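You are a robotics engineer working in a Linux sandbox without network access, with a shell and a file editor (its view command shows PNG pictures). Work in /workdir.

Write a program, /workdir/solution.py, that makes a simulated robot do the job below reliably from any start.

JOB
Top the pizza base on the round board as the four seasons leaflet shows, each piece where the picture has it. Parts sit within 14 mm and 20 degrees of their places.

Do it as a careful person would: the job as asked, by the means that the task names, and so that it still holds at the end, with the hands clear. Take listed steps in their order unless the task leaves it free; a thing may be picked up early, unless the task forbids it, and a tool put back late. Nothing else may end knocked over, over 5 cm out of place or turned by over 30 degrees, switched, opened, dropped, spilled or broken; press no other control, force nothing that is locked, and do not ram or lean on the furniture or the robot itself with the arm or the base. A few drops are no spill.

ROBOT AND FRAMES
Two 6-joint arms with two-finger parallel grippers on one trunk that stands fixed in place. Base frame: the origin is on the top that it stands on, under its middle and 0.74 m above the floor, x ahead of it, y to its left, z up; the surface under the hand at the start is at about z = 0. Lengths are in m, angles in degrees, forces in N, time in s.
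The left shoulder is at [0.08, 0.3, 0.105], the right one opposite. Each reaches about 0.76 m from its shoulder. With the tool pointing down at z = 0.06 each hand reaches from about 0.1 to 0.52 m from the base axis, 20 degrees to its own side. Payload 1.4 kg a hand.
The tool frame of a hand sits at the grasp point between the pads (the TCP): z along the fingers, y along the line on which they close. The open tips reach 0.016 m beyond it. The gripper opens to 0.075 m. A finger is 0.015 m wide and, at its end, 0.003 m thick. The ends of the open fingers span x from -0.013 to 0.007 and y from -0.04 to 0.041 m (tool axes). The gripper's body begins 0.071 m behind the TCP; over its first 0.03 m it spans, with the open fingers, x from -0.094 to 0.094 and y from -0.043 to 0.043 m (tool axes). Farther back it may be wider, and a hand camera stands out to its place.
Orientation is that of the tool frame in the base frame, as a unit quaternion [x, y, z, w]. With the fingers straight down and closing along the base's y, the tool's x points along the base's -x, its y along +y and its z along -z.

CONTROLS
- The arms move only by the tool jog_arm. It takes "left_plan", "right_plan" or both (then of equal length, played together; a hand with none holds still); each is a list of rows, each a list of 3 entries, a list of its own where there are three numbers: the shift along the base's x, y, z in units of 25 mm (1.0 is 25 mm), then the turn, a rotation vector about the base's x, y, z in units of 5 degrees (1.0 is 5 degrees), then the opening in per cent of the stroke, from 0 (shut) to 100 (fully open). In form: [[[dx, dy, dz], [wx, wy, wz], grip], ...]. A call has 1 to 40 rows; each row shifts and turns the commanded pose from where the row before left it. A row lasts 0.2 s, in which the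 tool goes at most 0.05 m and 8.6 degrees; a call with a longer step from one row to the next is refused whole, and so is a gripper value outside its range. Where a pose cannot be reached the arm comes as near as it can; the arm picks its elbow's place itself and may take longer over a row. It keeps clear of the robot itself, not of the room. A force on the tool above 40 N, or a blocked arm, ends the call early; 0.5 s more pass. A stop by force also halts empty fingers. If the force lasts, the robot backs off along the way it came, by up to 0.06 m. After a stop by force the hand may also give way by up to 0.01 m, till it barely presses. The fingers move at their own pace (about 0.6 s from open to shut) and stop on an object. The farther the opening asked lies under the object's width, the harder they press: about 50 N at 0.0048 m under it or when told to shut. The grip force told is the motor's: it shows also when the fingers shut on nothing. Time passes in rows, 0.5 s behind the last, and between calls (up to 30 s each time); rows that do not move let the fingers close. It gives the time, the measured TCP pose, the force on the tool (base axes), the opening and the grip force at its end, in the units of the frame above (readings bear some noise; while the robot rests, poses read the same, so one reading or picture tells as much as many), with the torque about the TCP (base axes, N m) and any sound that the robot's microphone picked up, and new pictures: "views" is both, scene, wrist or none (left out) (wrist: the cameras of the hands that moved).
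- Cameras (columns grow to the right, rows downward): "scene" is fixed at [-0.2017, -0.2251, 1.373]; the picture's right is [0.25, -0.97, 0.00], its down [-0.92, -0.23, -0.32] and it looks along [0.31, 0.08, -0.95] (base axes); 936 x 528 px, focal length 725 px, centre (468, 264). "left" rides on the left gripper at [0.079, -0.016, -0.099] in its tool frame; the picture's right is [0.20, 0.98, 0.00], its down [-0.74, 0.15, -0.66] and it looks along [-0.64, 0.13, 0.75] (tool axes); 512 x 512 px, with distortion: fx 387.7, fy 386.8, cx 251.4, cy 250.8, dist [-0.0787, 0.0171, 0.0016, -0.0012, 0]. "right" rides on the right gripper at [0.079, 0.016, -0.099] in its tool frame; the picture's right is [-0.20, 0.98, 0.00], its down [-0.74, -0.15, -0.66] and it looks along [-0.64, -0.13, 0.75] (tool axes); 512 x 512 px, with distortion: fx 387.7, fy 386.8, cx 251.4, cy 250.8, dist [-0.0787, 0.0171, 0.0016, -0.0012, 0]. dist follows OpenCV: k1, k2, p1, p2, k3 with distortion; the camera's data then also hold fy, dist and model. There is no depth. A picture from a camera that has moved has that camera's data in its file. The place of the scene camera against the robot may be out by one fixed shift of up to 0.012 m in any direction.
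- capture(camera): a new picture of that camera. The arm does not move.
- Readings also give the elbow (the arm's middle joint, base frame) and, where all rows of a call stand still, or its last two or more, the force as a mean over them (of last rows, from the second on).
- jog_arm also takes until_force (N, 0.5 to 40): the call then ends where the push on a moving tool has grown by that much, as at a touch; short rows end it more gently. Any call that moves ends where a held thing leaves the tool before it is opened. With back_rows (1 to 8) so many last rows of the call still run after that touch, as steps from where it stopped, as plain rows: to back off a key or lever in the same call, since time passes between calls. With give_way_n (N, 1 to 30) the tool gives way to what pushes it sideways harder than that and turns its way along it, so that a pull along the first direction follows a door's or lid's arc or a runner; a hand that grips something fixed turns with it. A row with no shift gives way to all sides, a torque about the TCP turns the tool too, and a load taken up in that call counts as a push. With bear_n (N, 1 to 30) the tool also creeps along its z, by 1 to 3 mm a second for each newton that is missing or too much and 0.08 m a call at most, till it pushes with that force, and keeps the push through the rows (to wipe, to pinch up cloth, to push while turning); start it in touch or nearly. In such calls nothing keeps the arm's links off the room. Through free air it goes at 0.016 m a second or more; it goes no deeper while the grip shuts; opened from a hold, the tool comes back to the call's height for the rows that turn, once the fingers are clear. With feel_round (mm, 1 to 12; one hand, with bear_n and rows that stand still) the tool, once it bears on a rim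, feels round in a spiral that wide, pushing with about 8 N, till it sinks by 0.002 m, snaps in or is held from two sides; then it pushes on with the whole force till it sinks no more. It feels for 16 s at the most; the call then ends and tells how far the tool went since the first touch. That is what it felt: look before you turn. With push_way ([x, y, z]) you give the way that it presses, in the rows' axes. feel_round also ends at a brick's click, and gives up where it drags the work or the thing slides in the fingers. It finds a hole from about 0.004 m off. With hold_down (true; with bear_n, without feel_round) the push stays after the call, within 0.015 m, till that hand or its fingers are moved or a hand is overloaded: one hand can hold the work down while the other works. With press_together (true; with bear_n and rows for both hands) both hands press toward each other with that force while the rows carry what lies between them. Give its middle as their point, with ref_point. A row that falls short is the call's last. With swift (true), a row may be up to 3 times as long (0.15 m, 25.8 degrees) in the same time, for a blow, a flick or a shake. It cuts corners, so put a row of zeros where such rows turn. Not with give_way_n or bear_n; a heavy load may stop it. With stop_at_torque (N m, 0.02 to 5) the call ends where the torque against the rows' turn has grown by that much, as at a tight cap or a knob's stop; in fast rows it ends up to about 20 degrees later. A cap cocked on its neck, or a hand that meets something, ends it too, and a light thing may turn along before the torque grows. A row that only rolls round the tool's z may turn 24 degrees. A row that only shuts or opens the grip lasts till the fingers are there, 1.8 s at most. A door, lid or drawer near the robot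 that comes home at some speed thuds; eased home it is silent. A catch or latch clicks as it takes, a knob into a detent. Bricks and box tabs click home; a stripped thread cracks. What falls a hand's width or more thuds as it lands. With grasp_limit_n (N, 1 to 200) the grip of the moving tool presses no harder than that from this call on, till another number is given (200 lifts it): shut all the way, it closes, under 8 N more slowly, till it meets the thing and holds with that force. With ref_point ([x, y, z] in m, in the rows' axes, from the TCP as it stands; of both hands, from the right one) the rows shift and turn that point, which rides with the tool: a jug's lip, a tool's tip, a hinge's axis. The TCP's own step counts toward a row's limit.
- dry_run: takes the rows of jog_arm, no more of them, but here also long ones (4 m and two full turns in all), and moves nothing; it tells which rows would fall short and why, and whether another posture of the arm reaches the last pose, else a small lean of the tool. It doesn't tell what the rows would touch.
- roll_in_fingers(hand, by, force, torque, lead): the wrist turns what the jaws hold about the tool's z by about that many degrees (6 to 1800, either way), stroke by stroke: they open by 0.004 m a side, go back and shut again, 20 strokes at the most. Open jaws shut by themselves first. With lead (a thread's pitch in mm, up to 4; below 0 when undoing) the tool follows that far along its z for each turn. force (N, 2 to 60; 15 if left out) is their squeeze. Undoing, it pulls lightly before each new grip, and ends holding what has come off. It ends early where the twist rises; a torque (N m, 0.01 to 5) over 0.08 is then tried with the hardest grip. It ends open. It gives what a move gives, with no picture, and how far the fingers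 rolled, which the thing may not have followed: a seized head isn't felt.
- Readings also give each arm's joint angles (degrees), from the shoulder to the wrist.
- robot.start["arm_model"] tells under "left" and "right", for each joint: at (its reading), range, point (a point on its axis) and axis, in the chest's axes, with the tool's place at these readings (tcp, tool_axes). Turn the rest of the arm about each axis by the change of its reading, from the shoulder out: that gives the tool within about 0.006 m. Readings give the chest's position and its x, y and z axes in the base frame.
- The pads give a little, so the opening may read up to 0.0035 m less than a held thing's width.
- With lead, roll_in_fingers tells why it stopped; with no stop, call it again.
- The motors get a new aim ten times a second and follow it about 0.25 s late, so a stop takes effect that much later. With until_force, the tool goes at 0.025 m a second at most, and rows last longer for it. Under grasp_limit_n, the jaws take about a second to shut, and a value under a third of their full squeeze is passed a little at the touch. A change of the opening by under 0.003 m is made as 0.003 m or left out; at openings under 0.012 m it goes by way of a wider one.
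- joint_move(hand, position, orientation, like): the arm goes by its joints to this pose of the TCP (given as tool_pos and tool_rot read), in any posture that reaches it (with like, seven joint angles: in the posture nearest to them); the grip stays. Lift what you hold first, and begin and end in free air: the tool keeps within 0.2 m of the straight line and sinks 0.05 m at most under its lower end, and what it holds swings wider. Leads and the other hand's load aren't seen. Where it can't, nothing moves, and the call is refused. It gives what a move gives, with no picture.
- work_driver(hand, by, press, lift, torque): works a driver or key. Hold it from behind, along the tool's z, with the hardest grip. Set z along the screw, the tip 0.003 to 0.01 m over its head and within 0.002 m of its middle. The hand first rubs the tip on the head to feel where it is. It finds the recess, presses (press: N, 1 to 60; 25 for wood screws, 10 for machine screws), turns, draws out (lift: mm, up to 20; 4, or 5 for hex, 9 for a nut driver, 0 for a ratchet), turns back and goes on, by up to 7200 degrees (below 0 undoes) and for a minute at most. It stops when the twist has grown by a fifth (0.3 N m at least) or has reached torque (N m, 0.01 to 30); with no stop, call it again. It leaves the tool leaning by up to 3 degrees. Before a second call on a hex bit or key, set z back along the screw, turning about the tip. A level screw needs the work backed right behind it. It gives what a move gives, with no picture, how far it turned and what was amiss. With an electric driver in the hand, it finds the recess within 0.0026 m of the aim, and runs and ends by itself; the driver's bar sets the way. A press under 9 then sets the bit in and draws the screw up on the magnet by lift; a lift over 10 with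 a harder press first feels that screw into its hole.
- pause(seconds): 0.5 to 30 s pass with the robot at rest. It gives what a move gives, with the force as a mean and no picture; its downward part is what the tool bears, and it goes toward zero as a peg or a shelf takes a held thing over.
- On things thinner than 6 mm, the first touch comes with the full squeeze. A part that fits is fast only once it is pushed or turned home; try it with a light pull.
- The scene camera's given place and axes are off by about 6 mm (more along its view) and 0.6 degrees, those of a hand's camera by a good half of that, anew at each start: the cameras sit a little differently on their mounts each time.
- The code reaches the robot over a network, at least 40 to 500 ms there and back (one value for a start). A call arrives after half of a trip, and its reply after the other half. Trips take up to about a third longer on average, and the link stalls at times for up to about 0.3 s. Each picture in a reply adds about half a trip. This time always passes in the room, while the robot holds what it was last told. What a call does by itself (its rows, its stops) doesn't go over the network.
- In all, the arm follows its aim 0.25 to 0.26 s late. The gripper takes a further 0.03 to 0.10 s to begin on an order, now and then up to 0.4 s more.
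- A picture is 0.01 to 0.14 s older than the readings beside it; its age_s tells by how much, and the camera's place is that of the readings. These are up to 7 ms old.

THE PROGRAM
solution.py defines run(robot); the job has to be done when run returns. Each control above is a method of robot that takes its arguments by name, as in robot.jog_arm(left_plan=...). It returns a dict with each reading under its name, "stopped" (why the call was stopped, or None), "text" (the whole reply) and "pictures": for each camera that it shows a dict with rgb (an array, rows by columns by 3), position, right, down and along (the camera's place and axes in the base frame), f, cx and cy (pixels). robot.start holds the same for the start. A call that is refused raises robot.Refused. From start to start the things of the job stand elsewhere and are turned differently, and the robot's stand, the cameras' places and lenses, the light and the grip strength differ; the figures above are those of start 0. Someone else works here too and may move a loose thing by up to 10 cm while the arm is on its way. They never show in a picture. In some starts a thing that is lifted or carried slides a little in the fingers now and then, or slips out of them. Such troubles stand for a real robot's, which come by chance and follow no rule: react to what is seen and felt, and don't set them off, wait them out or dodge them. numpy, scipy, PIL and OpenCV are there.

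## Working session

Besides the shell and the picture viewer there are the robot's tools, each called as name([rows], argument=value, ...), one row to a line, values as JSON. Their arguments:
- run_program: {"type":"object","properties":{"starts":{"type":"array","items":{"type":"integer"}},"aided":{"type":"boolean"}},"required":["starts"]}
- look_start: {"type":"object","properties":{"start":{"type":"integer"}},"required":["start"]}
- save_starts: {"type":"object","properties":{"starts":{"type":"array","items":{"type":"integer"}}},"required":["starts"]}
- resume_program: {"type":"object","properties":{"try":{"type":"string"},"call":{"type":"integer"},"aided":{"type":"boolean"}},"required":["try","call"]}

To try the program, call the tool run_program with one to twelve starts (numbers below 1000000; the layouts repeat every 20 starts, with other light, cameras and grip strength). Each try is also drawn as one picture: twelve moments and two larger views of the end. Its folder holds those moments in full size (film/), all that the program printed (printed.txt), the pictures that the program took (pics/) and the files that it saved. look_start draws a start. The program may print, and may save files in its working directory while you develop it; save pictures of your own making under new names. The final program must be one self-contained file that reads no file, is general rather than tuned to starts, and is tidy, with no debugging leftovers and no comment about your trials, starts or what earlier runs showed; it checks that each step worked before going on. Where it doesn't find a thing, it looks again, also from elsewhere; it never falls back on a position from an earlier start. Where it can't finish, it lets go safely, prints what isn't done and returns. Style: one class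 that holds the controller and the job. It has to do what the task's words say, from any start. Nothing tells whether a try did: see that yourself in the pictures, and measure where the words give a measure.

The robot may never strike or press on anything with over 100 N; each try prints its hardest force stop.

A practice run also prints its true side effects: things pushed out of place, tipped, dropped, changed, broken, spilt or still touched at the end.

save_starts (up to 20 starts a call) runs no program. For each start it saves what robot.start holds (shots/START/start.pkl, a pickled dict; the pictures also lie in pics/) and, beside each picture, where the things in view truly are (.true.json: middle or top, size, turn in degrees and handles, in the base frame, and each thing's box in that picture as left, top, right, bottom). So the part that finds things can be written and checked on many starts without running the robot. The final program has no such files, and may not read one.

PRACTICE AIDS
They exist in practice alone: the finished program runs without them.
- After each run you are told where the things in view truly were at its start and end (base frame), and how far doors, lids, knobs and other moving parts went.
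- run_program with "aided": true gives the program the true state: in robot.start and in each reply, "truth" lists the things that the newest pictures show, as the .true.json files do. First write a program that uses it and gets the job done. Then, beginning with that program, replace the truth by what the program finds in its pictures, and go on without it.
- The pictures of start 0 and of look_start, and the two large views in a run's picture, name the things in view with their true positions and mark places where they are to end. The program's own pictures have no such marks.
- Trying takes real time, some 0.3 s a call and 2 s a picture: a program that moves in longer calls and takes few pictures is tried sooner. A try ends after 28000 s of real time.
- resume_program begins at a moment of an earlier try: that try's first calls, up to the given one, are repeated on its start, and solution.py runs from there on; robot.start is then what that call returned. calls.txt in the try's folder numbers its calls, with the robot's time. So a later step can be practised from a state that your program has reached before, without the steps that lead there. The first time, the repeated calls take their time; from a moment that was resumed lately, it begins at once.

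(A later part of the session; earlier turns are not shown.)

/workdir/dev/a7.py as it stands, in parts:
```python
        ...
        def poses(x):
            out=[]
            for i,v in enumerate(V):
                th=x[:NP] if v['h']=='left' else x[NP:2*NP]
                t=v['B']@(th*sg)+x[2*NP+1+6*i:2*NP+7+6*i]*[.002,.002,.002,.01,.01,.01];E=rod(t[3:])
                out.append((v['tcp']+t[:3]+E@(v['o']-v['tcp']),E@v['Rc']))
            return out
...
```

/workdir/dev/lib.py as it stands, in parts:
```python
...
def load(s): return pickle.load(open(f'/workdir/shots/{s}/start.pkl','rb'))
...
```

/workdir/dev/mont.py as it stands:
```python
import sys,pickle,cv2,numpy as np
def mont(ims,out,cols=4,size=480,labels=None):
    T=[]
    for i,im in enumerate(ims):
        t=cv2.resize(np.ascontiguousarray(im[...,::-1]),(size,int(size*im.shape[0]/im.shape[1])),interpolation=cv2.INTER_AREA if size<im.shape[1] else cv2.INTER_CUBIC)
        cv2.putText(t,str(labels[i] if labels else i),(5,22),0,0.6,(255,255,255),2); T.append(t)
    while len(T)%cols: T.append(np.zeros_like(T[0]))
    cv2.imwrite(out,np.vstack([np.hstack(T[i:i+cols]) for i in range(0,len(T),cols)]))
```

View /workdir/start0/pics/000_scene.png

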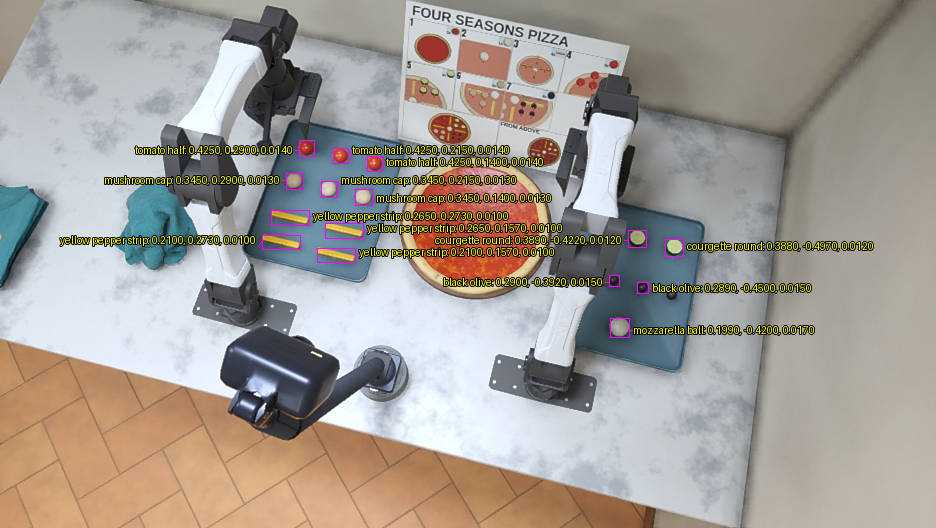

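```bash
cd /workdir/dev && cat > b1.py <<'E'
from lib import *
from mont import mont
L=pickle.load(open('../runs/004_start0/log.pkl','rb'))
ims=[];lab=[]
for i in (1,2,3,4,5,6,13,16,22,30,36,41):
    r=L[i];h=r['cmd'][0];ims.append(r['pictures'][h]['rgb']);lab.append(f"{i} z={r['cmd'][1][2]:.3f}")
mont(ims,'../tmp/a.png',4,480,lab)
print(L[0]['truth'][0]); print(L[3].keys()); print(L[3]['text'][:1500])
print(L[0]['arm_model']['left'])
E
python b1.py
```

```text
{'name': 'mozzarella ball', 'centre': [0.199, -0.42, 0.017], 'size': [0.036, 0.036, 0.025], 'yaw': -91.0, 'tilt': 0, 'foot_top_z': [0.004, 0.029]}
dict_keys(['stopped', 'text', 't', 'left_tool_pos', 'left_tool_rot', 'left_force', 'left_mean force', 'left_torque', 'left_finger_gap', 'left_gripper_force', 'left_joint angles', 'left_elbow', 'right_tool_pos', 'right_tool_rot', 'right_force', 'right_mean force', 'right_torque', 'right_finger_gap', 'right_gripper_force', 'right_joint angles', 'right_elbow', "right joints allow a turn about the tool's z of", 'chest position', 'chest axes', 'truth', 'pictures', 'cmd'])
t: 5.2
left_tool_pos: [0.3972, 0.2974, 0.1326]
left_tool_rot: [-0.003, 1.0, -0.003, -0.001]
left_force: [0.4, -0.1, 0.4]
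left_mean force: [0.06, 0.05, -0.08]
left_torque: [-0.02, 0.05, -0.03]
left_finger_gap: 0.0751
left_gripper_force: 0.1
left_joint angles: [0.3, 24.9, 0.0, 72.4, 82.9, 89.7, 0.5]
left_elbow: [0.1911, 0.299, 0.3439]
right_tool_pos: [0.4794, -0.2205, 0.1309]
right_tool_rot: [0.003, 0.925, -0.002, 0.379]
right_force: [-0.2, 0.1, -0.4]
right_mean force: [-1.3, -0.05, -0.47]
right_torque: [0.05, 0.02, -0.04]
right_finger_gap: 0.0751
right_gripper_force: 0.0
right_joint angles: [13.5, 4.8, 0.0, 106.8, 24.6, 99.8, 9.9]
right_elbow: [0.1011, -0.29, 0.3681]
right joints allow a turn about the tool's z of: [110.0, -130.0]
chest position: [0.0, 0.0, 0.1049]
chest axes: [[1.0, 0.0, 0.0], [0.0, 1.0, 0.0], [0.0, 0.0, 1.0]]
{'at': [0.24, 24.93, 0.0, 72.35, 82.85, 89.72, 0.53], 'range': [[-148.0, 173.0], [-88.0, 118.0], [0.0, 0.0], [2.0, 175.0], [-88.0, 88.0], [2.0, 178.0], [-118.0, 118.0]], 'point': [[0.06, 0.3, -0.0409], [0.08, 0.2999, 0.0], [0.08, 0.2999, 0.0], [0.1913, 0.2994, 0.2394], [0.4419, 0.2984, 0.2679], [0.4812, 0.2982, 0.1938], [0.4417, 0.2982, 0.1586]], 'axis': [[0.0, 0.0, -1.0], [0.0042, 1.0, 0.0], [0.0, 0.0, 0.0], [0.0042, 1.0, 0.0], [0.0042, 1.0, 0.0], [1.0, -0.0042, -0.0023], [0.0024, 0.0049, 1.0]], 'slides': [False, False, False, False, False, False, False], 'tcp': [0.3973, 0.2974, 0.0277], 'tool_axes': [[-1.0, -0.005, 0.0024], [-0.005, 1.0, -0.0049], [-0.0024, -0.0049, -1.0]]}
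```

View /workdir/tmp/a.png

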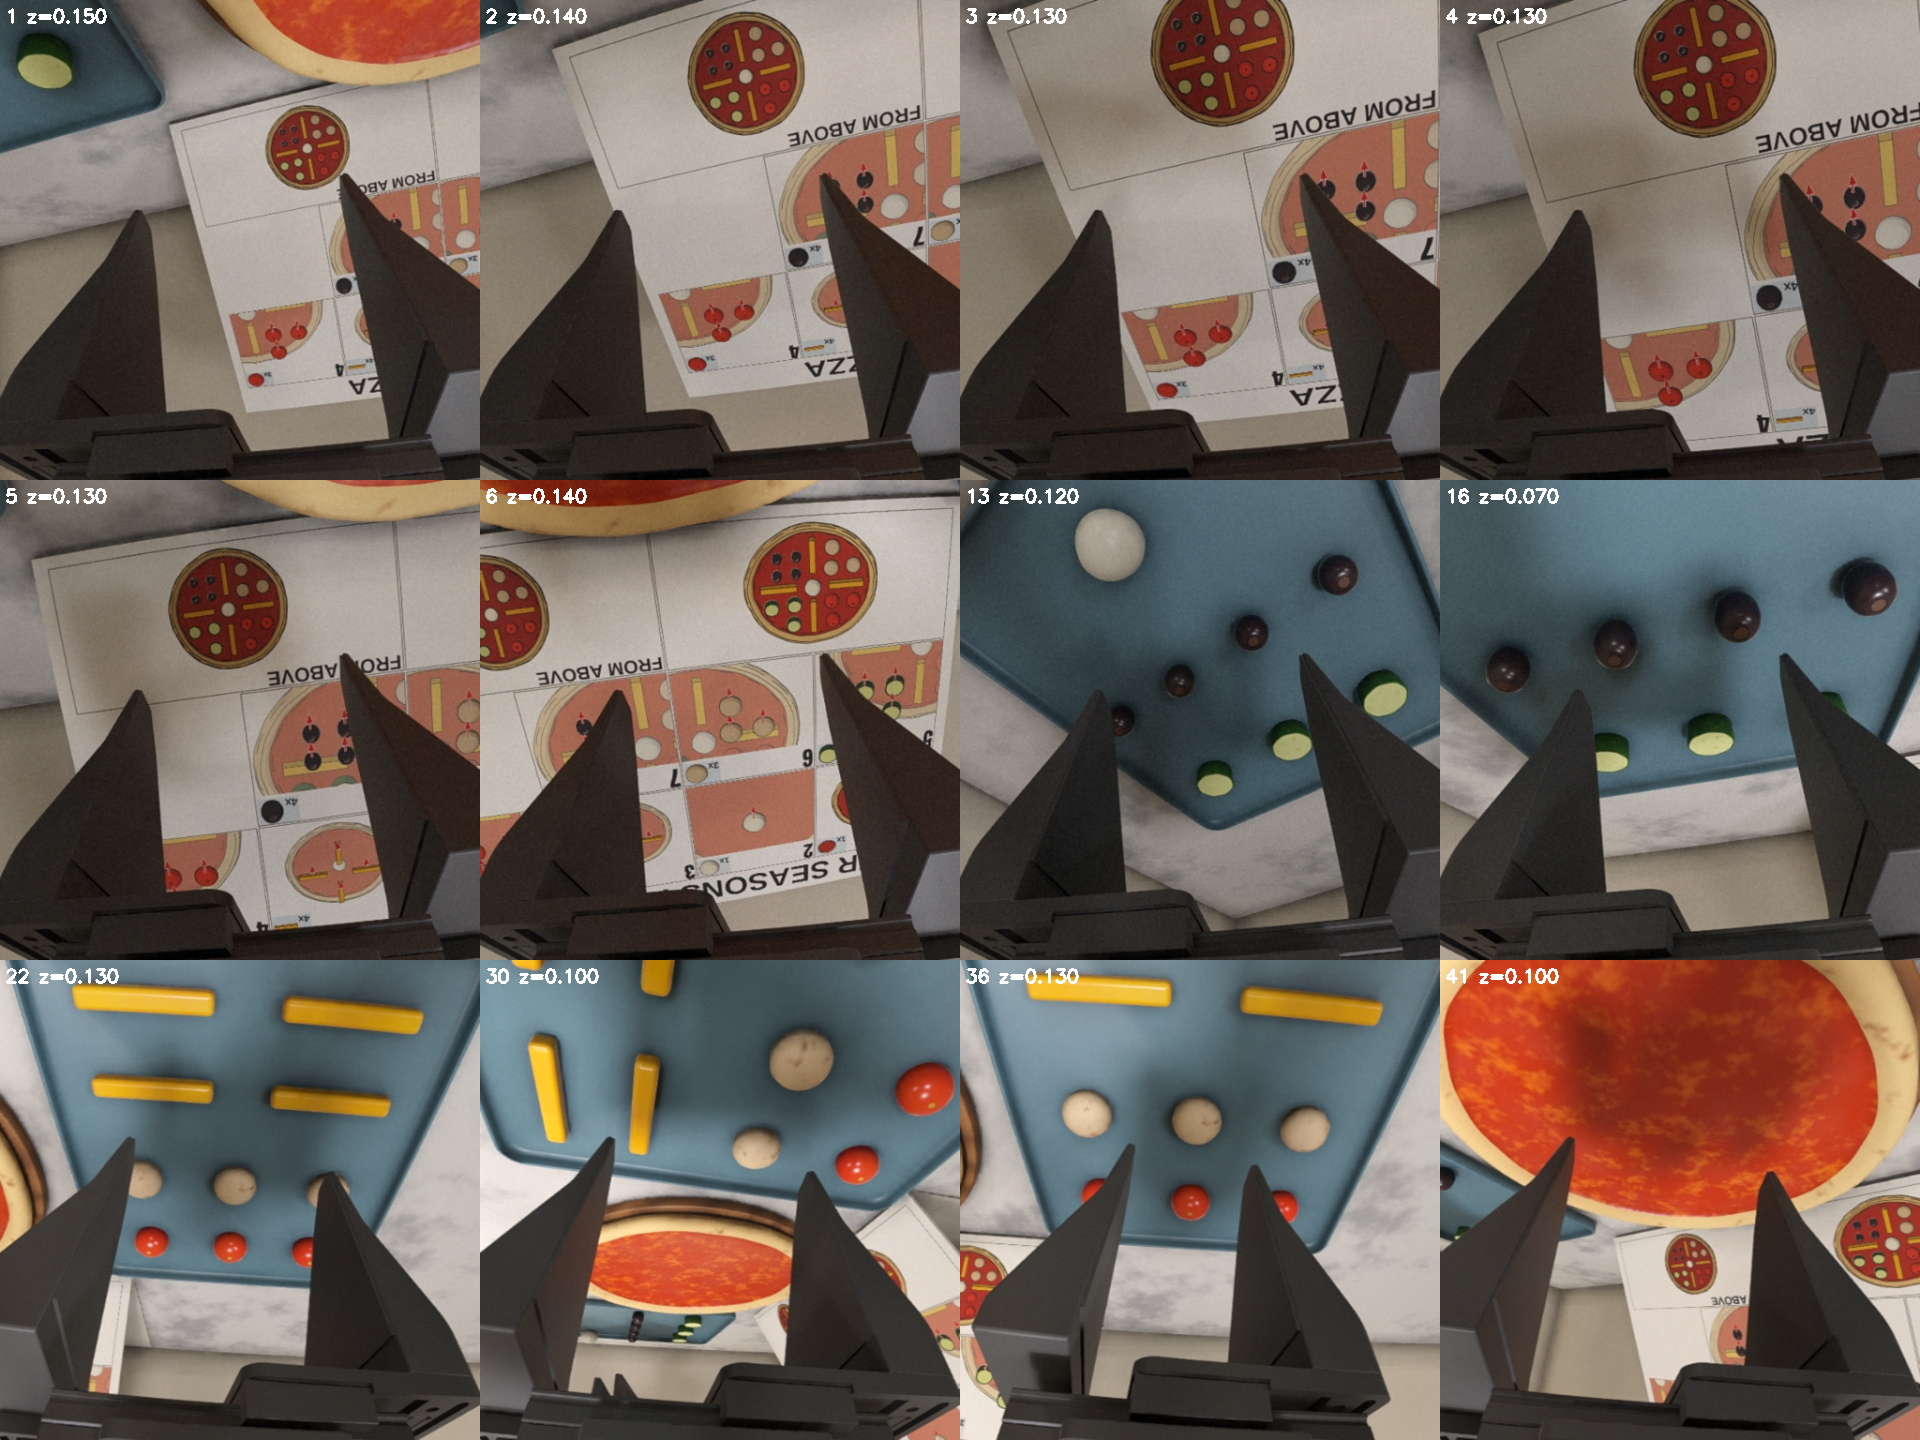

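```bash
cd /workdir/dev && df -h /workdir | tail -1; du -sh ../runs/005_start0; ls ../runs/005_start0 ../runs/005_start0/pics | head -20; head -c 600 ../runs/005_start0/calls.txt; cat > b2.py <<'E'
from lib import *
np.set_printoptions(linewidth=200,suppress=True,precision=2)
L=pickle.load(open('../runs/005_start0/log.pkl','rb'))
p=L[5]['pictures']['right']; print({k:v for k,v in p.items() if k!='rgb'}); print(L[5]['right_tool_pos'],L[5]['right_tool_rot'],L[5]['right_joint angles'])
for s in (0,13,18,4):
    V,P,e=pickle.load(open(f'../tmp/poses{s}.pkl','rb'))
    for h in('right','left'):
        idx=[i for i,v in enumerate(V) if v['h']==h and (v['f'] or len(v['P'])>=4) and i>0 and V[i-1]['h']==h]
        E=e[idx]*[1e-3,1e-3,1e-3,.01745,.01745,.01745]
        dq=np.array([np.linalg.solve(V[i]['J'],E[k]) for k,i in enumerate(idx)])
        sg=np.array([np.sign(V[i]['q']-V[i-1]['q']) for i in idx])
        print(s,h,len(idx),'rms',np.sqrt((e[idx]**2).mean(0)),'joint rms',np.degrees(dq.std(0)),'with dir',np.degrees((dq*sg).mean(0)))
E
python b2.py
```

```text
/dev/vda        252G  2.0G   80G   3% /
105M	../runs/005_start0
../runs/005_start0:
calls.txt
film
film.png
log.pkl
pics
printed.txt
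solution.py

../runs/005_start0/pics:
000_left.json
000_left.png
000_right.json
000_right.png
000_scene.json
000_scene.png
001_right.json
001_right.png
002_right.json
002_right.png
1 2.4 s jog_arm
2 4.3 s jog_arm
3 6.5 s jog_arm
4 8.8 s jog_arm
5 10.6 s jog_arm
6 12.9 s jog_arm
7 14.9 s jog_arm
8 17.4 s jog_arm
9 19.0 s jog_arm
10 20.7 s jog_arm
11 22.9 s jog_arm
12 24.8 s jog_arm
13 26.2 s jog_arm
14 27.7 s jog_arm
15 29.8 s jog_arm
16 31.8 s jog_arm
17 34.1 s jog_arm
18 35.9 s jog_arm
19 37.6 s jog_arm
20 40.2 s jog_arm
21 42.1 s jog_arm
22 44.1 s jog_arm
23 46.0 s jog_arm
24 47.9 s jog_arm
25 49.9 s jog_arm
26 52.5 s jog_arm
27 54.6 s jog_arm
28 57.0 s jog_arm
29 59.1 s jog_arm
30 61.0 s jog_arm
31 63.4 s jog_arm
32 65.3 s jog_arm
33 67.3 s jog_arm
34 69.2 s jog_arm
3{'position': array([ 0.17, -0.27,  0.19]), 'right': array([0.88, 0.47, 0.08]), 'down': array([ 0.13, -0.41,  0.9 ]), 'along': array([ 0.46, -0.78, -0.42]), 'f': 387.7, 'cx': 251.4, 'cy': 250.8, 'fy': 386.8, 'dist': array([-0.08,  0.02,  0.  , -0.  ,  0.  ]), 'model': 'radial', 'age_s': 0.03}
[0.2277, -0.3723, 0.1336] [0.421, 0.882, -0.091, 0.192] [-18.6, -31.5, 0.0, 125.6, 64.8, 102.8, 30.1]
0 right 34 rms [0.57 0.29 0.52 0.2  0.15 0.17] joint rms [0.2  0.18 0.28 0.24 0.23 0.22] with dir [ 0.03 -0.04 -0.01 -0.   -0.03  0.04]
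0 left 27 rms [1.09 1.53 0.87 0.18 0.2  0.14] joint rms [0.27 0.46 0.85 0.58 0.18 0.21] with dir [ 0.03 -0.17 -0.17 -0.19 -0.1  -0.06]
13 right 29 rms [0.57 0.53 0.62 0.23 0.21 0.21] joint rms [0.2  0.23 0.34 0.29 0.25 0.15] with dir [-0.02 -0.03 -0.08 -0.09 -0.07  0.  ]
13 left 25 rms [0.59 0.76 1.05 0.1  0.13 0.15] joint rms [0.13 0.27 0.63 0.33 0.13 0.11] with dir [-0.02  0.1   0.12  0.03 -0.05  0.01]
18 right 28 rms [1.06 0.9  0.7  0.3  0.27 0.16] joint rms [0.16 0.55 0.78 0.57 0.16 0.15] with dir [ 0.02 -0.28 -0.3  -0.07 -0.01  0.03]
18 left 22 rms [0.7  0.83 0.84 0.15 0.11 0.14] joint rms [0.21 0.16 0.25 0.17 0.17 0.15] with dir [ 0.05 -0.06  0.06  0.07 -0.04  0.04]
4 right 32 rms [0.84 1.3  0.91 0.23 0.27 0.25] joint rms [0.23 0.53 0.74 0.53 0.11 0.24] with dir [-0.01 -0.27 -0.46 -0.1  -0.03  0.03]
4 left 21 rms [1.29 1.01 0.77 0.23 0.13 0.18] joint rms [0.18 0.48 0.86 0.48 0.13 0.15] with dir [-0.03  0.22  0.43  0.17  0.02  0.07]
```

```bash
mkdir -p /workdir/dev && cd /workdir/dev && cat > core.py <<'E'
"""Tops a pizza base with the four seasons pattern, using the two hand cameras."""
from types import SimpleNamespace as Record

import cv2
import numpy as np
from scipy.optimize import least_squares
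from scipy.spatial.transform import Rotation

HANDS = ("left", "right")
JOINTS = [0, 1, 3, 4, 5, 6]
STROKE = 0.075
TRAY_Z, SAUCE_Z, CRUST_Z = 0.004, 0.020, 0.028
SAUCE_RADIUS = 0.128

# A finger in cross-sections from the tip back: tool z, least and greatest tool x, thickness.
FINGER = np.array([[0.016, -0.007, 0.003, 0.003], [0.000, -0.013, 0.004, 0.006],
                   [-0.012, -0.022, 0.004, 0.009], [-0.036, -0.060, 0.004, 0.018],
                   [-0.052, -0.090, 0.004, 0.024], [-0.064, -0.090, 0.004, 0.024]])
# Likely size of an arm's errors: joint offsets, joint sag, camera shift, camera turn.
ARM_ERROR = np.repeat([0.04, 0.03, 0.003, 0.006], [6, 6, 3, 3])
# Likely size of what these leave unexplained in one picture: shift and turn of the tool.
PLAY = np.repeat([0.001, 0.004], 3)
MAP_STEP, MAP_HALF = 0.0007, 0.16


# ---------------------------------------------------------------- geometry

def rigid(shift, turn):
    """4 x 4 transforms from shifts and rotation vectors (single or stacked)."""
    shift = np.asarray(shift, float)
    out = np.zeros(shift.shape[:-1] + (4, 4))
    out[..., :3, :3] = Rotation.from_rotvec(turn).as_matrix()
    out[..., :3, 3], out[..., 3, 3] = shift, 1.0
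    return out


def apply(transform, points):
    return points @ np.swapaxes(transform[..., :3, :3], -1, -2) + transform[..., None, :3, 3]


def difference(start, end):
    """Shift and rotation vector, in base axes, that lead from one pose to another."""
    turn = end[..., :3, :3] @ np.swapaxes(start[..., :3, :3], -1, -2)
    return np.concatenate([end[..., :3, 3] - start[..., :3, 3],
                           Rotation.from_matrix(turn).as_rotvec()], -1)


def wrap(angle, period=2 * np.pi):
    return (angle + period / 2) % period - period / 2


def tool_pose(stance):
    """Pose for a stance (x, y, z, yaw, tilt): fingers down, leaning by tilt towards yaw."""
    stance = np.asarray(stance, float)
    turn = Rotation.from_euler("ZY", np.stack([stance[..., 3], np.pi - stance[..., 4]], -1))
    return rigid(stance[..., :3], turn.as_rotvec())


def stance_of(pose):
    yaw = np.arctan2(-pose[0, 1], pose[1, 1])
    ahead = pose[:2, 2] @ [np.cos(yaw), np.sin(yaw)]
    return np.r_[pose[:3, 3], yaw, np.arctan2(ahead, -pose[2, 2])]


def forward(arm, joints):
    """Tool poses and Jacobians for stacked joint angles."""
    link = np.tile(np.eye(4), (len(joints), 1, 1))
    axes, points = [], []
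    for axis, point, angle in zip(arm.axes, arm.points, (joints - arm.zero).T):
        axes.append(link[:, :3, :3] @ axis)
        points.append(link[:, :3, :3] @ point + link[:, :3, 3])
        step = rigid(np.zeros((len(angle), 3)), np.outer(angle, axis))
        step[:, :3, 3] = point - step[:, :3, :3] @ point
        link = link @ step
    pose, axes, points = link @ arm.tool, np.stack(axes, 1), np.stack(points, 1)
    speeds = np.cross(axes, pose[:, None, :3, 3] - points)
    return pose, np.concatenate([speeds, axes], 2).transpose(0, 2, 1)


def inverse(arm, poses):
    """Joint angles for stacked tool poses, and whether each pose is reached."""
    weight = np.repeat([1.0, 0.2], 3)
    joints = np.tile(arm.bent, (len(poses), 1))
    out = poses[:, :2, 3] - arm.points[0, :2]
    joints[:, 0] += np.arctan2(out[:, 1], out[:, 0]) * np.sign(arm.axes[0, 2])
    for _ in range(25):
        pose, jacobian = forward(arm, joints)
        miss, jacobian = difference(pose, poses) * weight, jacobian * weight[:, None]
        back = jacobian.transpose(0, 2, 1)
        step = np.linalg.solve(back @ jacobian + 1e-4 * np.eye(6), back @ miss[..., None])[..., 0]
        step /= np.maximum(1.0, np.abs(step).max(1, keepdims=True) / 0.5)
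        joints = np.clip(joints + step, arm.low, arm.high)
    return joints, np.linalg.norm(miss, axis=1) < 3e-4


def joint_error(arm, error, joints):
    """By how much the true joint angles differ from their readings."""
    return error[:6] - error[6:12] * forward(arm, joints)[1][:, 2]


def correction(arm, error, joints):
    """Transforms that turn tool poses as read into true ones."""
    true = forward(arm, joints + joint_error(arm, error, joints))[0]
    return true @ np.linalg.inv(forward(arm, joints)[0])


def finger_sections(gap):
    """Corners of both fingers in the tool frame, as [finger, section, corner, xyz]."""
    return np.array([[[[x, side * (gap / 2 + out), z] for x in (back, front) for out in (0, thick)]
                      for z, back, front, thick in FINGER] for side in (-1, 1)])


# ---------------------------------------------------------------- pictures

def project(view, points, frame=None):
    """Pixels of points given in the base frame; far outside for points the lens can't see."""
    local = apply(np.linalg.inv(view.camera if frame is None else frame), points)
    x, y = np.moveaxis(local[..., :2] / np.maximum(local[..., 2:], 1e-3), -1, 0)
    k1, k2, p1, p2 = view.dist[:4]
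    r2 = np.minimum(x * x + y * y, 2.0)
    gain = 1 + k1 * r2 + k2 * r2 * r2 + 2 * p1 * y + 2 * p2 * x
    bent = np.stack([x * gain + p2 * r2, y * gain + p1 * r2], -1)
    return np.where(local[..., 2:] > 1e-3, bent * np.diag(view.lens)[:2] + view.lens[:2, 2], -1e3)


def rays(view, pixels):
    flat = cv2.undistortPoints(np.reshape(pixels, (-1, 1, 2)).astype(float), view.lens, view.dist)
    return np.c_[flat[:, 0], np.ones(len(flat))]


def on_plane(camera, directions, z):
    """Where rays, given in the camera's axes, meet the level plane at height z."""
    ways = np.einsum("...ij,...j->...i", camera[..., :3, :3], directions)
    origin = camera[..., :3, 3]
    return origin + ways * ((z - origin[..., 2]) / np.minimum(ways[..., 2], -0.05))[..., None]


def sample(image, pixels):
    """Values of an image at stacked pixels, zero outside it."""
    grid = np.reshape(pixels, (-1, pixels.shape[-2], 2)).astype(np.float32)
    return cv2.remap(image, grid, None, cv2.INTER_LINEAR).reshape(pixels.shape[:-1] + image.shape[2:])


def disc(radius):
    return cv2.getStructuringElement(cv2.MORPH_ELLIPSE, (2 * radius + 1,) * 2)


def largest_blob(mask):
    count, labels, stats, _ = cv2.connectedComponentsWithStats(mask.astype(np.uint8))
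    return labels == (1 + stats[1:, 4].argmax() if count > 1 else -1)


def free_mask(view, margin):
    """Pixels that the gripper doesn't hide."""
    hidden = np.zeros(view.rgb.shape[:2], np.uint8)
    for finger in project(view, finger_sections(view.gap), view.mount):
        for pair in zip(finger, finger[1:]):
            cv2.fillConvexPoly(hidden, cv2.convexHull(np.vstack(pair).astype(np.int32)), 1)
    hidden[int(0.82 * len(hidden)):] = 1
    return 1 - cv2.dilate(hidden, disc(margin))


def hue(rgb):
    """0 for red to 1 for yellow, whatever the shading."""
    return (rgb[..., 1] - rgb[..., 2]) / np.maximum(rgb[..., 0] - rgb[..., 2] + 5, 5)


def sauce_mask(view):
    red = (view.rgb[..., 0] > 1.45 * view.rgb[..., 1]) & (view.rgb[..., 0] > 50)
    mask = (red & (hue(view.rgb) < 0.5)).astype(np.uint8) & view.free
    return cv2.morphologyEx(mask, cv2.MORPH_CLOSE, disc(2))


def ground_grid(middle, half, step):
    line = np.arange(-half, half, step)
    x, y = np.meshgrid(middle[0] + line, middle[1] + line)
    return np.dstack([x, y, np.full_like(x, SAUCE_Z)])


def find_sauce(views, middle, half, step):
    """Middle of the disc of sauce that the views show, and how much of such a disc they show."""
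    grid = ground_grid(middle, half, step)
    sauce, seen = np.zeros((2,) + grid.shape[:2], np.float32)
    for view in views:
        pixels = project(view, grid)
        near = np.linalg.norm(grid - view.camera[:3, 3], axis=2) < 3.5 * view.camera[2, 3]
        sauce += sample(sauce_mask(view), pixels) * near
        seen += sample(view.free, pixels) * near
    vote = np.where(seen > 0, np.where(sauce > 0.3 * seen, 1, -1), 0).astype(np.float32)
    radius = np.linalg.norm(ground_grid((0, 0), 0.16, step)[..., :2], axis=2)
    model = np.clip((SAUCE_RADIUS - radius) / 0.01, -1, 1) * (radius < SAUCE_RADIUS + 0.02)
    fit = cv2.filter2D(vote, -1, model / np.abs(model).sum(), borderType=cv2.BORDER_CONSTANT)
    best = np.unravel_index(fit.argmax(), fit.shape)
    return grid[best][:2], fit[best]


def sauce_texture(view, middle):
    """The speckles of the sauce as seen from straight above, and where they are seen."""
    pixels = project(view, ground_grid(middle, MAP_HALF, MAP_STEP))
    seen = largest_blob(cv2.erode(sample(sauce_mask(view), pixels), disc(4))).astype(np.float32)
    tone = sample(hue(view.rgb), pixels) * seen
    mean = cv2.GaussianBlur(tone, (0, 0), 14) / (cv2.GaussianBlur(seen, (0, 0), 14) + 1e-6)
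    return (tone - mean) * seen, seen


def speckles(texture, seen, middle):
    """Features of a sauce texture: their places in the base frame and their descriptors."""
    image = np.clip(128 + 600 * texture, 0, 255).astype(np.uint8)
    mask = cv2.erode((seen > 0).astype(np.uint8), disc(3))
    keys, codes = cv2.SIFT_create(contrastThreshold=0.02).detectAndCompute(image, mask)
    places = np.reshape([key.pt for key in keys], (-1, 2)) * MAP_STEP - MAP_HALF + middle
    return Record(places=places, codes=codes)


def match_speckles(one, other, tolerance):
    """Pairs of places that show the same speckle, and the plane motion from one to the other."""
    if min(len(one.places), len(other.places)) < 12:
        return None
    pairs = np.array([(a.queryIdx, a.trainIdx) for a, b in
                      cv2.BFMatcher().knnMatch(one.codes, other.codes, 2)
                      if a.distance < 0.75 * b.distance])
    if len(pairs) < 12:
        return None
    first, second = one.places[pairs[:, 0]], other.places[pairs[:, 1]]
    motion, good = cv2.estimateAffinePartial2D(first, second, ransacReprojThreshold=tolerance)
    good = good[:, 0] > 0
    if good.sum() < 12 or abs(np.hypot(*motion[:, 0]) - 1) > 0.3:
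        return None
    return first[good], second[good], motion


def lift(places, z):
    return np.c_[places, np.full(len(places), z)]


def tip_points(gap):
    return np.array([[0.003, side * (gap / 2 + 0.001), 0.016] for side in (-1, 1)])


def find_tips(views):
    """Pixels of both fingertips: the dark points that sauce never shows through."""
    colour = np.max([view.rgb[..., 0] - view.rgb[..., 2] for view in views], 0)
    view, found = views[0], []
    for tip in tip_points(view.gap):
        guess, root = project(view, np.array([tip, tip - [0, 0, 0.01]]), view.mount)
        left, top = guess.astype(int) - 40
        patch = colour[top:top + 80, left:left + 80]
        dark, bright = np.percentile(patch, [8, 70])
        if bright < dark + 30:
            return None
        pixels = np.argwhere(largest_blob(patch < 0.6 * dark + 0.4 * bright))[:, ::-1] + [left, top]
        reach = pixels @ (guess - root) / np.linalg.norm(guess - root)
        end = reach > reach.max() - 1.5
        if np.linalg.norm(pixels[end].mean(0) - guess) > 32:
            return None
        found.append(pixels[end].mean(0))
    return np.array(found)


def adjust(arms, views, links):
    """Both arms' errors, such that linked rays of two views meet on their planes.

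    A link holds two view numbers, a ray in each view, the plane's height and a spread.
    """
    first, second, out, back, height, spread = map(np.array, zip(*links))
    joints, tools, mounts = (np.array([getattr(view, name) for view in views])
                             for name in ("joints", "read_tool", "read_mount"))
    owner = np.array([HANDS.index(view.hand) for view in views])
    size = 2 * len(ARM_ERROR)

    def unpack(x):
        errors, play = x[:size].reshape(2, -1) * ARM_ERROR, x[size:].reshape(-1, 6) * PLAY
        cameras, misses = tools @ rigid(play[:, :3], play[:, 3:]), []
        for number, (hand, error) in enumerate(zip(HANDS, errors)):
            arm, own = arms[hand], owner == number
            remount = rigid(error[12:15], error[15:])
            if own.any():
                cameras[own] = correction(arm, error, joints[own]) @ cameras[own] @ mounts[own] @ remount
            if arm.tips is not None:
                tips = project(arm.tips.view, tip_points(arm.tips.view.gap), arm.tips.view.read_mount @ remount)
                misses.append((tips - arm.tips.pixels).ravel())
        return errors, cameras, misses

    def residuals(x):
        _, cameras, misses = unpack(x)
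        points = on_plane(cameras[first], out, height) - cameras[second, :3, 3]
        local = np.einsum("nji,nj->ni", cameras[second, :3, :3], points)
        miss = ((local[:, :2] / local[:, 2:] - back[:, :2]) / spread[:, None]).ravel()
        return np.concatenate([x, miss / (1 + (miss / 2) ** 2) ** 0.25] + misses)

    fit = least_squares(residuals, np.zeros(size + 6 * len(views)), ftol=1e-4, max_nfev=30)
    return unpack(fit.x)[:2]
E
cat > off.py <<'E'
"""offline helpers"""
import pickle, sys
from core import *
from mont import mont
np.set_printoptions(linewidth=200,suppress=True,precision=2)
def make_arm(model,chest):
    tool=np.eye(4); tool[:3,:3]=Rotation.from_matrix(np.array(model['tool_axes']).T).as_matrix(); tool[:3,3]=np.add(model['tcp'],chest)
    axes=np.array(model['axis'])[JOINTS]; lim=np.radians(model['range'])[JOINTS]
    return Record(zero=np.radians(model['at'])[JOINTS],axes=axes/np.linalg.norm(axes,axis=1)[:,None],points=np.array(model['point'])[JOINTS]+chest,tool=tool,
        low=lim[:,0]+0.09,high=lim[:,1]-[.09,.09,.35,.09,.09,.09],bent=np.radians([0,25,80,60,90,0]),error=np.zeros(18),tips=None)
def mkview(arms,r,h,margin=20):
    p=r['pictures'][h];a=arms[h]
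    tool=rigid(r[h+'_tool_pos'],Rotation.from_quat(r[h+'_tool_rot']).as_rotvec())
    cam=rigid(p['position'],Rotation.from_matrix(np.array([p['right'],p['down'],p['along']]).T).as_rotvec())
    v=Record(hand=h,rgb=cv2.GaussianBlur(p['rgb'].astype(np.float32),(0,0),0.8),raw=p['rgb'],lens=np.array([[p['f'],0,p['cx']],[0,p['fy'],p['cy']],[0,0,1.]]),dist=np.array(p['dist'],float),
       joints=np.radians(r[h+'_joint angles'])[JOINTS],gap=r[h+'_finger_gap'],read_tool=tool,read_mount=np.linalg.inv(tool)@cam)
    place(arms,v,margin);return v
def place(arms,v,margin=6):
    a=arms[v.hand]
    v.mount=v.read_mount@rigid(a.error[12:15],a.error[15:]);v.tool=correction(a,a.error,v.joints[None])[0]@v.read_tool;v.camera=v.tool@v.mount;v.free=free_mask(v,margin)
def links_of(views,middle,n=25):
    F=[speckles(*sauce_texture(v,middle),middle) for v in views];links=[];rng=np.random.default_rng(0)
    for a in range(len(views)):
        for b in range(a):
            m=match_speckles(F[a],F[b],0.006)
            if m is None: continue
            k=rng.permutation(len(m[0]))[:n]
            ra,rb=[rays(views[i],project(views[i],lift(p[k],SAUCE_Z))) for i,p in((a,m[0]),(b,m[1]))]
            links+=[(a,b,x,y,SAUCE_Z,0.004) for x,y in zip(ra,rb)]
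    return links
E
cat > b3.py <<'E'
from off import *
import time
rng=np.random.default_rng(1)
for s in (0,13,18,4):
    L=pickle.load(open(f'../runs/005_start{s}/log.pkl','rb'));S=L[0]
    V0,P0,e=pickle.load(open(f'../tmp/poses{s}.pkl','rb'))
    for trial in range(2):
        arms={h:make_arm(S['arm_model'][h],S['chest position']) for h in HANDS}
        idx=list(rng.permutation(np.arange(22,41))[:7])+list(rng.permutation(np.arange(64,83))[:7])
        V=[mkview(arms,L[i],L[i]['cmd'][0]) for i in idx]
        t=time.time()
        c,f=find_sauce(V[:2],(0.35,0),0.45,0.005)
        for h in HANDS:
            vv=[v for v in V if v.hand==h];px=find_tips(vv);arms[h].tips=Record(view=vv[0],pixels=px) if px is not None else None
        links=links_of(V,c);t1=time.time()
        err,cams=adjust(arms,V,links);t2=time.time()
        for h,x in zip(HANDS,err): arms[h].error=x
        for v in V: place(arms,v)
        c2,f2=find_sauce(V,c,0.2,0.001)
        print(s,c*1e3,round(f,2),c2*1e3,round(f2,2),len(links),'t',round(t1-t,1),round(t2-t1,1))
        for h in HANDS:
            x=arms[h].error;print('  ',h,None if arms[h].tips is None else arms[h].tips.pixels.ravel(),np.degrees(x[:6]),np.degrees(x[6:12]),x[12:15]*1e3,np.degrees(x[15:]))
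            for name,sel in (('pizza',lambda v:v['f']),('tray',lambda v:len(v['P'])>=4)):
                D=[]
                for v0,(o,R) in zip(V0,P0):
                    if v0['h']==h and sel(v0):
                        v=mkview(arms,L[v0['i']],h,1);tip=np.linalg.inv(v.mount)@[0,0,.016,1]
                        D.append((v.camera@tip)[:3]-(o+R@tip[:3]))
                D=np.array(D)*1e3
                if len(D):print('       ',name,len(D),D.mean(0),D.std(0))
    if s==13:
        ims=[]
        for v in V[::2]:
            im=v.raw.copy();im[(v.free>0)&(cv2.erode(v.free,disc(1))==0)]=(0,255,0)
            for p in arms[v.hand].tips.pixels: cv2.circle(im,tuple(p.astype(int)),2,(0,255,255),-1)
            ims.append(im)
        mont(ims,'../tmp/a.png',4,480)
E
python b3.py
```

```text
0 [340. -90.] 0.88 [ 349. -109.] 0.99 2272 t 1.3 1.6
   left [139.5  190.08 350.89 226.56] [ 1.31  0.87 -1.61 -2.52 -0.37  1.47] [0.   0.3  0.96 1.01 0.42 0.  ] [ 1.29 -2.06  0.  ] [0.24 0.21 0.01]
        pizza 20 [  7.27 -11.34  -0.36] [1.25 1.8  0.68]
        tray 7 [15.13 -5.65 -0.62] [0.92 1.93 1.11]
   right [148.3 225.1 366.  185.9] [-1.65 -0.9   0.69 -0.    1.35  2.9 ] [-0.    0.54  0.44  0.48 -0.06  0.  ] [-1.27 -1.04  3.75] [ 0.23 -0.06  0.17]
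        pizza 20 [ 5.59 -8.73 -0.27] [1.96 1.25 0.4 ]
        tray 15 [-4.42 -6.81  0.1 ] [1.01 2.17 0.53]
0 [350. -90.] 0.84 [ 349. -109.] 0.99 2254 t 1.2 1.9
   left [139.3  189.7  350.89 226.56] [ 1.35  0.4  -0.92 -2.65 -0.38  1.33] [ 0.   -0.02  0.99  0.83  0.21 -0.  ] [ 0.98 -2.11  0.97] [ 0.19  0.2  -0.03]
        pizza 20 [  6.4  -10.53   0.25] [1.36 2.06 0.78]
        tray 7 [13.62 -5.52 -2.26] [0.72 2.19 0.77]
   right [148.3  225.1  366.18 186.18] [-1.57 -0.73  0.25  0.39  1.24  3.05] [-0.    0.78  0.15  0.03 -0.02 -0.  ] [-0.85 -1.72  3.48] [ 0.21 -0.18  0.15]
        pizza 20 [ 4.85 -7.88  0.56] [1.81 1.19 0.3 ]
        tray 15 [-3.98 -5.92  1.31] [0.93 1.99 0.44]
13 [ 395. -140.] 0.64 [ 397. -151.] 0.98 2275 t 1.8 3.2
   left [128.82 169.18 354.89 208.56] [-0.72  0.76 -0.67  1.26 -0.09  0.8 ] [-0.    0.51 -0.03  0.63  0.04  0.  ] [1.8  2.11 8.65] [-0.03  0.21  0.09]
        pizza 20 [4.16 0.02 0.11] [1.04 0.97 0.95]
        tray 5 [ 2.1   1.19 -2.23] [0.79 0.7  0.75]
   right [161.5  216.62 370.5  182.  ] [-0.03 -0.53 -0.03 -0.21  0.67  1.7 ] [0.   0.53 0.15 0.13 0.23 0.  ] [-3.62  1.58 -1.97] [ 0.18 -0.07 -0.11]
        pizza 20 [4.57 1.43 0.88] [0.92 1.02 0.25]
        tray 10 [ 3.3  -3.76  1.6 ] [1.08 1.24 0.58]
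13 [ 390. -140.] 0.83 [ 396. -147.] 0.98 2273 t 1.9 3.4
   left [128.91 169.64 354.89 208.56] [-0.99 -0.22  0.82  1.03  0.16  1.32] [ 0.   -0.16  0.67  0.58 -0.03  0.  ] [2.06 1.71 9.08] [-0.26 -0.    0.04]
        pizza 20 [3.27 5.07 1.61] [1.67 0.72 1.03]
        tray 5 [-2.59  5.3  -4.36] [1.37 0.26 0.6 ]
   right [161.4 216.6 370.5 182. ] [ 0.7   0.07 -0.44 -0.25  0.65  1.76] [ 0.   -0.39  0.38  0.42  0.19 -0.  ] [-3.29  1.67 -2.45] [ 0.17 -0.15 -0.12]
        pizza 20 [3.79 5.98 1.13] [0.75 1.15 0.31]
        tray 10 [ 6.8  -1.04  1.84] [1.11 0.97 0.62]
18 [390.  55.] 0.93 [399.  49.] 0.98 2239 t 2.0 2.7
   left [142.1  183.3  357.27 220.73] [-0.45 -0.08 -0.46 -0.7  -0.86 -1.03] [ 0.    0.55  0.93  0.17 -0.01 -0.  ] [ 0.12 -1.68  2.87] [-0.21 -0.09 -0.05]
        pizza 20 [ 6.98 -0.9  -0.36] [0.64 0.86 0.73]
        tray 2 [ 4.42  3.22 -2.03] [0.11 0.76 0.14]
   right [154.11 222.56 364.67 185.  ] [-0.2   0.3  -0.52 -0.18  0.55  0.07] [-0.    0.26  0.68  0.49 -0.12  0.  ] [-1.11  0.32 -0.18] [ 0.01 -0.23  0.1 ]
        pizza 20 [6.66 0.76 0.03] [1.12 1.03 0.55]
        tray 9 [ 7.14 -3.73  1.74] [0.61 0.87 1.03]
18 [400.  65.] 0.75 [397.  51.] 0.98 2260 t 2.4 2.7
   left [142.08 183.25 357.27 220.73] [-0.4  -0.63  0.01 -0.97 -0.84 -1.1 ] [-0.    0.68  1.01  0.58 -0.02  0.  ] [ 0.76 -1.32  2.58] [-0.02 -0.18 -0.14]
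        pizza 20 [ 5.9  -0.05  0.27] [0.57 0.85 0.82]
        tray 2 [ 3.33  2.95 -1.33] [0.22 0.67 0.15]
   right [154.11 222.56 364.64 185.36] [ 0.05  0.13 -0.87  0.15  0.66  0.46] [ 0.    0.77  0.79  0.86  0.02 -0.  ] [-1.29  0.04  0.27] [ 0.01 -0.2   0.08]
        pizza 20 [5.26 1.73 0.6 ] [1.17 1.09 0.48]
        tray 9 [ 7.18 -2.71  2.82] [0.75 0.89 1.06]
4 [390.  35.] 0.63 [394.  58.] 0.98 2275 t 2.2 4.5
   left [141.3  179.7  347.25 216.38] [-3.07  0.75 -0.85  2.95 -3.21 -0.15] [ 0.    0.08  1.05  0.51 -0.1  -0.01] [ 1.98  1.08 -3.24] [ 0.03  0.12 -0.09]
        pizza 20 [ 2.19 10.5  -3.63] [1.89 1.48 0.67]
        tray 1 [-7.92  8.38 -4.12] [0. 0. 0.]
   right [145.7  220.9  357.33 183.78] [ 2.02 -0.84  0.39 -2.88  0.82 -2.9 ] [ 0.    0.69  0.05  0.26  0.01 -0.  ] [ 0.41 -0.49  1.13] [-0.31 -0.01  0.07]
        pizza 20 [ 4.52 13.79 -2.22] [1.7  2.33 0.77]
        tray 12 [14.33  3.67  0.58] [1.82 1.4  1.04]
4 [385.  35.] 0.76 [394.  60.] 0.98 2275 t 2.2 3.0
   left [141.3  179.7  346.89 216.56] [-3.29  0.28 -0.21  2.79 -3.02 -0.02] [-0.    0.22  0.29  0.71 -0.15 -0.  ] [ 2.3   1.62 -3.34] [ 0.29  0.07 -0.09]
        pizza 20 [ 2.13 12.83 -3.27] [2.2  1.5  0.75]
        tray 1 [-9.82  9.83 -4.04] [0. 0. 0.]
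   right [146.11 221.56 357.7  183.7 ] [ 2.13 -0.4  -0.41 -2.73  0.81 -3.09] [ 0.    0.7   0.74  0.52 -0.01  0.  ] [ 0.41 -0.58  0.74] [-0.25 -0.17  0.1 ]
        pizza 20 [ 4.89 15.04 -2.43] [1.99 2.28 0.56]
        tray 12 [15.73  4.09  1.63] [1.96 1.3  1.28]
```

View /workdir/tmp/a.png

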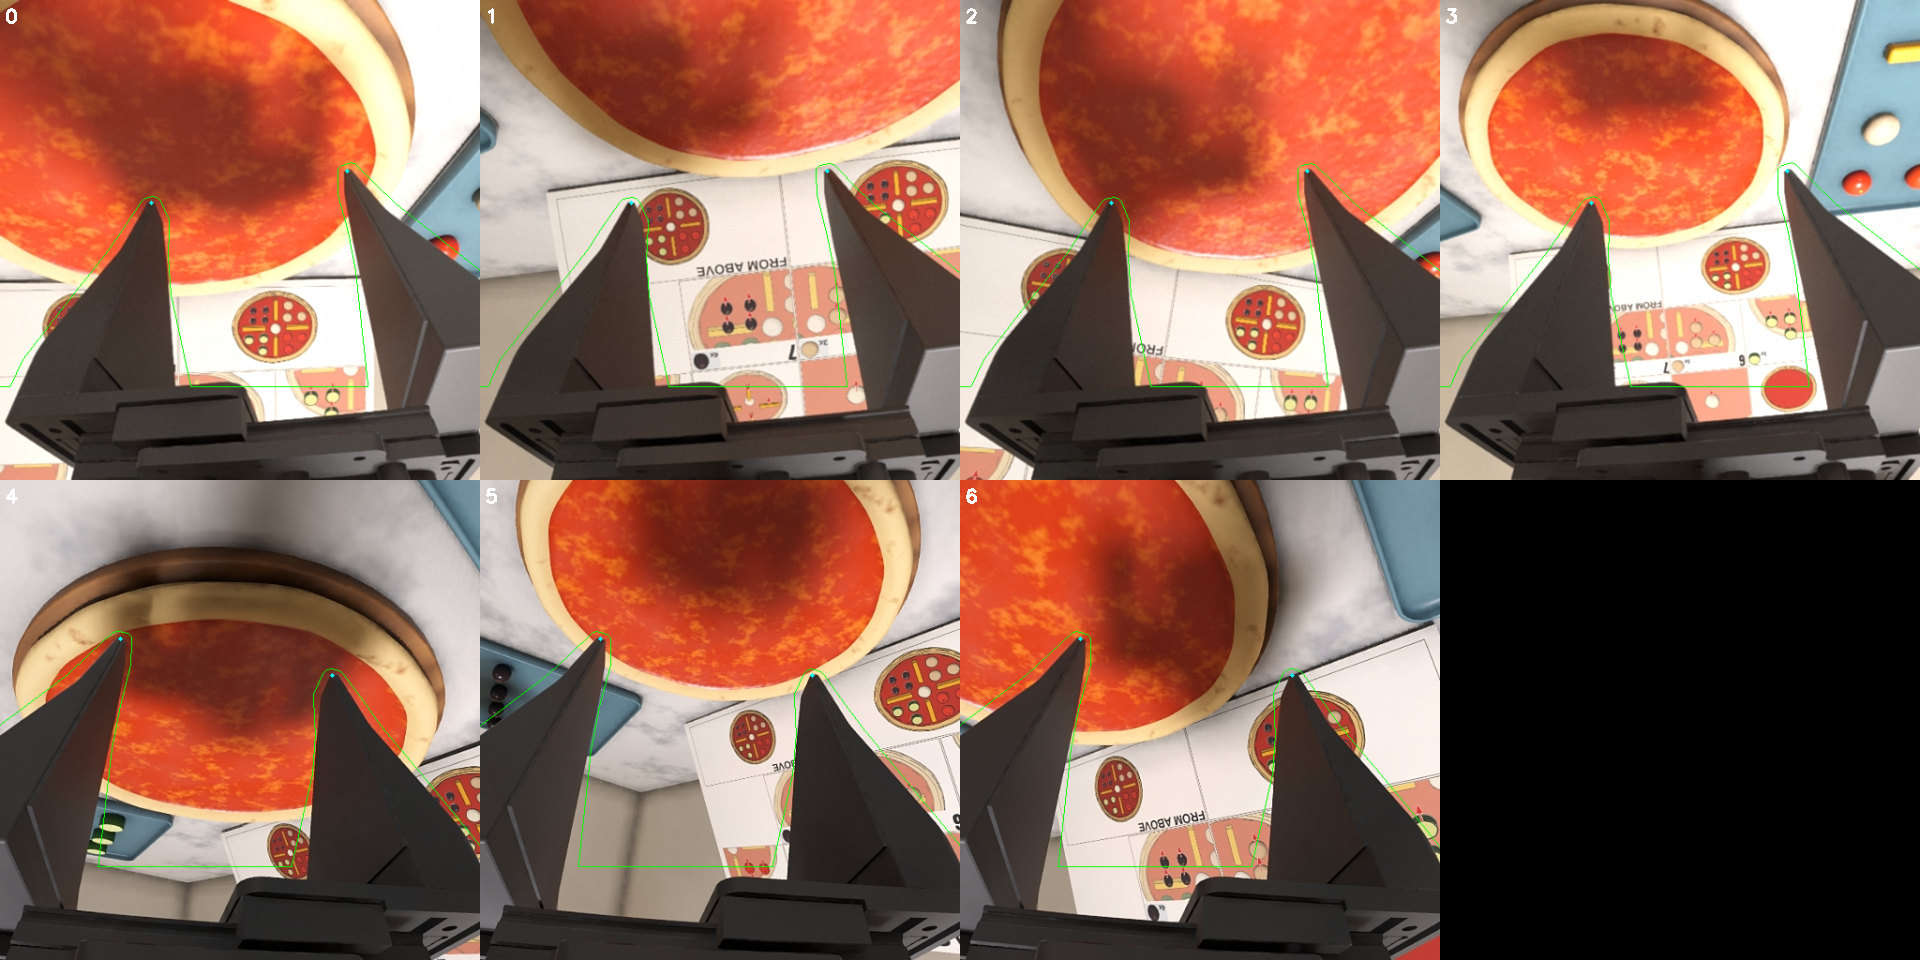

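```bash
cd /workdir/dev && cat > b4.py <<'E'
from off import *
best={}
for s in (0,13,18,4):
    L=pickle.load(open(f'../runs/005_start{s}/log.pkl','rb'));S=L[0]
    V0,P0,e=pickle.load(open(f'../tmp/poses{s}.pkl','rb'))
    arms={h:make_arm(S['arm_model'][h],S['chest position']) for h in HANDS}
    for v0,(o,R) in zip(V0,P0):
        v=mkview(arms,L[v0['i']],v0['h'],12);v.camera=np.eye(4);v.camera[:3,:3]=R;v.camera[:3,3]=o
        for t in S['truth']:
            x=np.array(t['centre']);d=x-o;u=project(v,x[None])[0];dist=np.linalg.norm(d)
            if dist>0.25 or not(45<u[0]<467 and 45<u[1]<400) or not v.free[int(u[1]),int(u[0])]: continue
            w=int(387/dist*(0.05 if t['name'][0]=='y' else 0.028))
            c=cv2.getRectSubPix(v.raw,(2*w,2*w),tuple(map(float,u)))
            best.setdefault(t['name'],[]).append((np.degrees(np.arccos(-d[2]/dist)),c))
ims=[];lab=[]
for k,b in best.items():
    if k[0] not in 'mtcby':continue
    b.sort(key=lambda x:-x[0])
    for a,c in b[:6]+b[len(b)//2:len(b)//2+1]+b[-1:]: ims.append(c[::-1,::-1]);lab.append(int(a))
mont(ims,'../tmp/a.png',8,220,lab)
E
python b4.py
```

```text
(no output)
```

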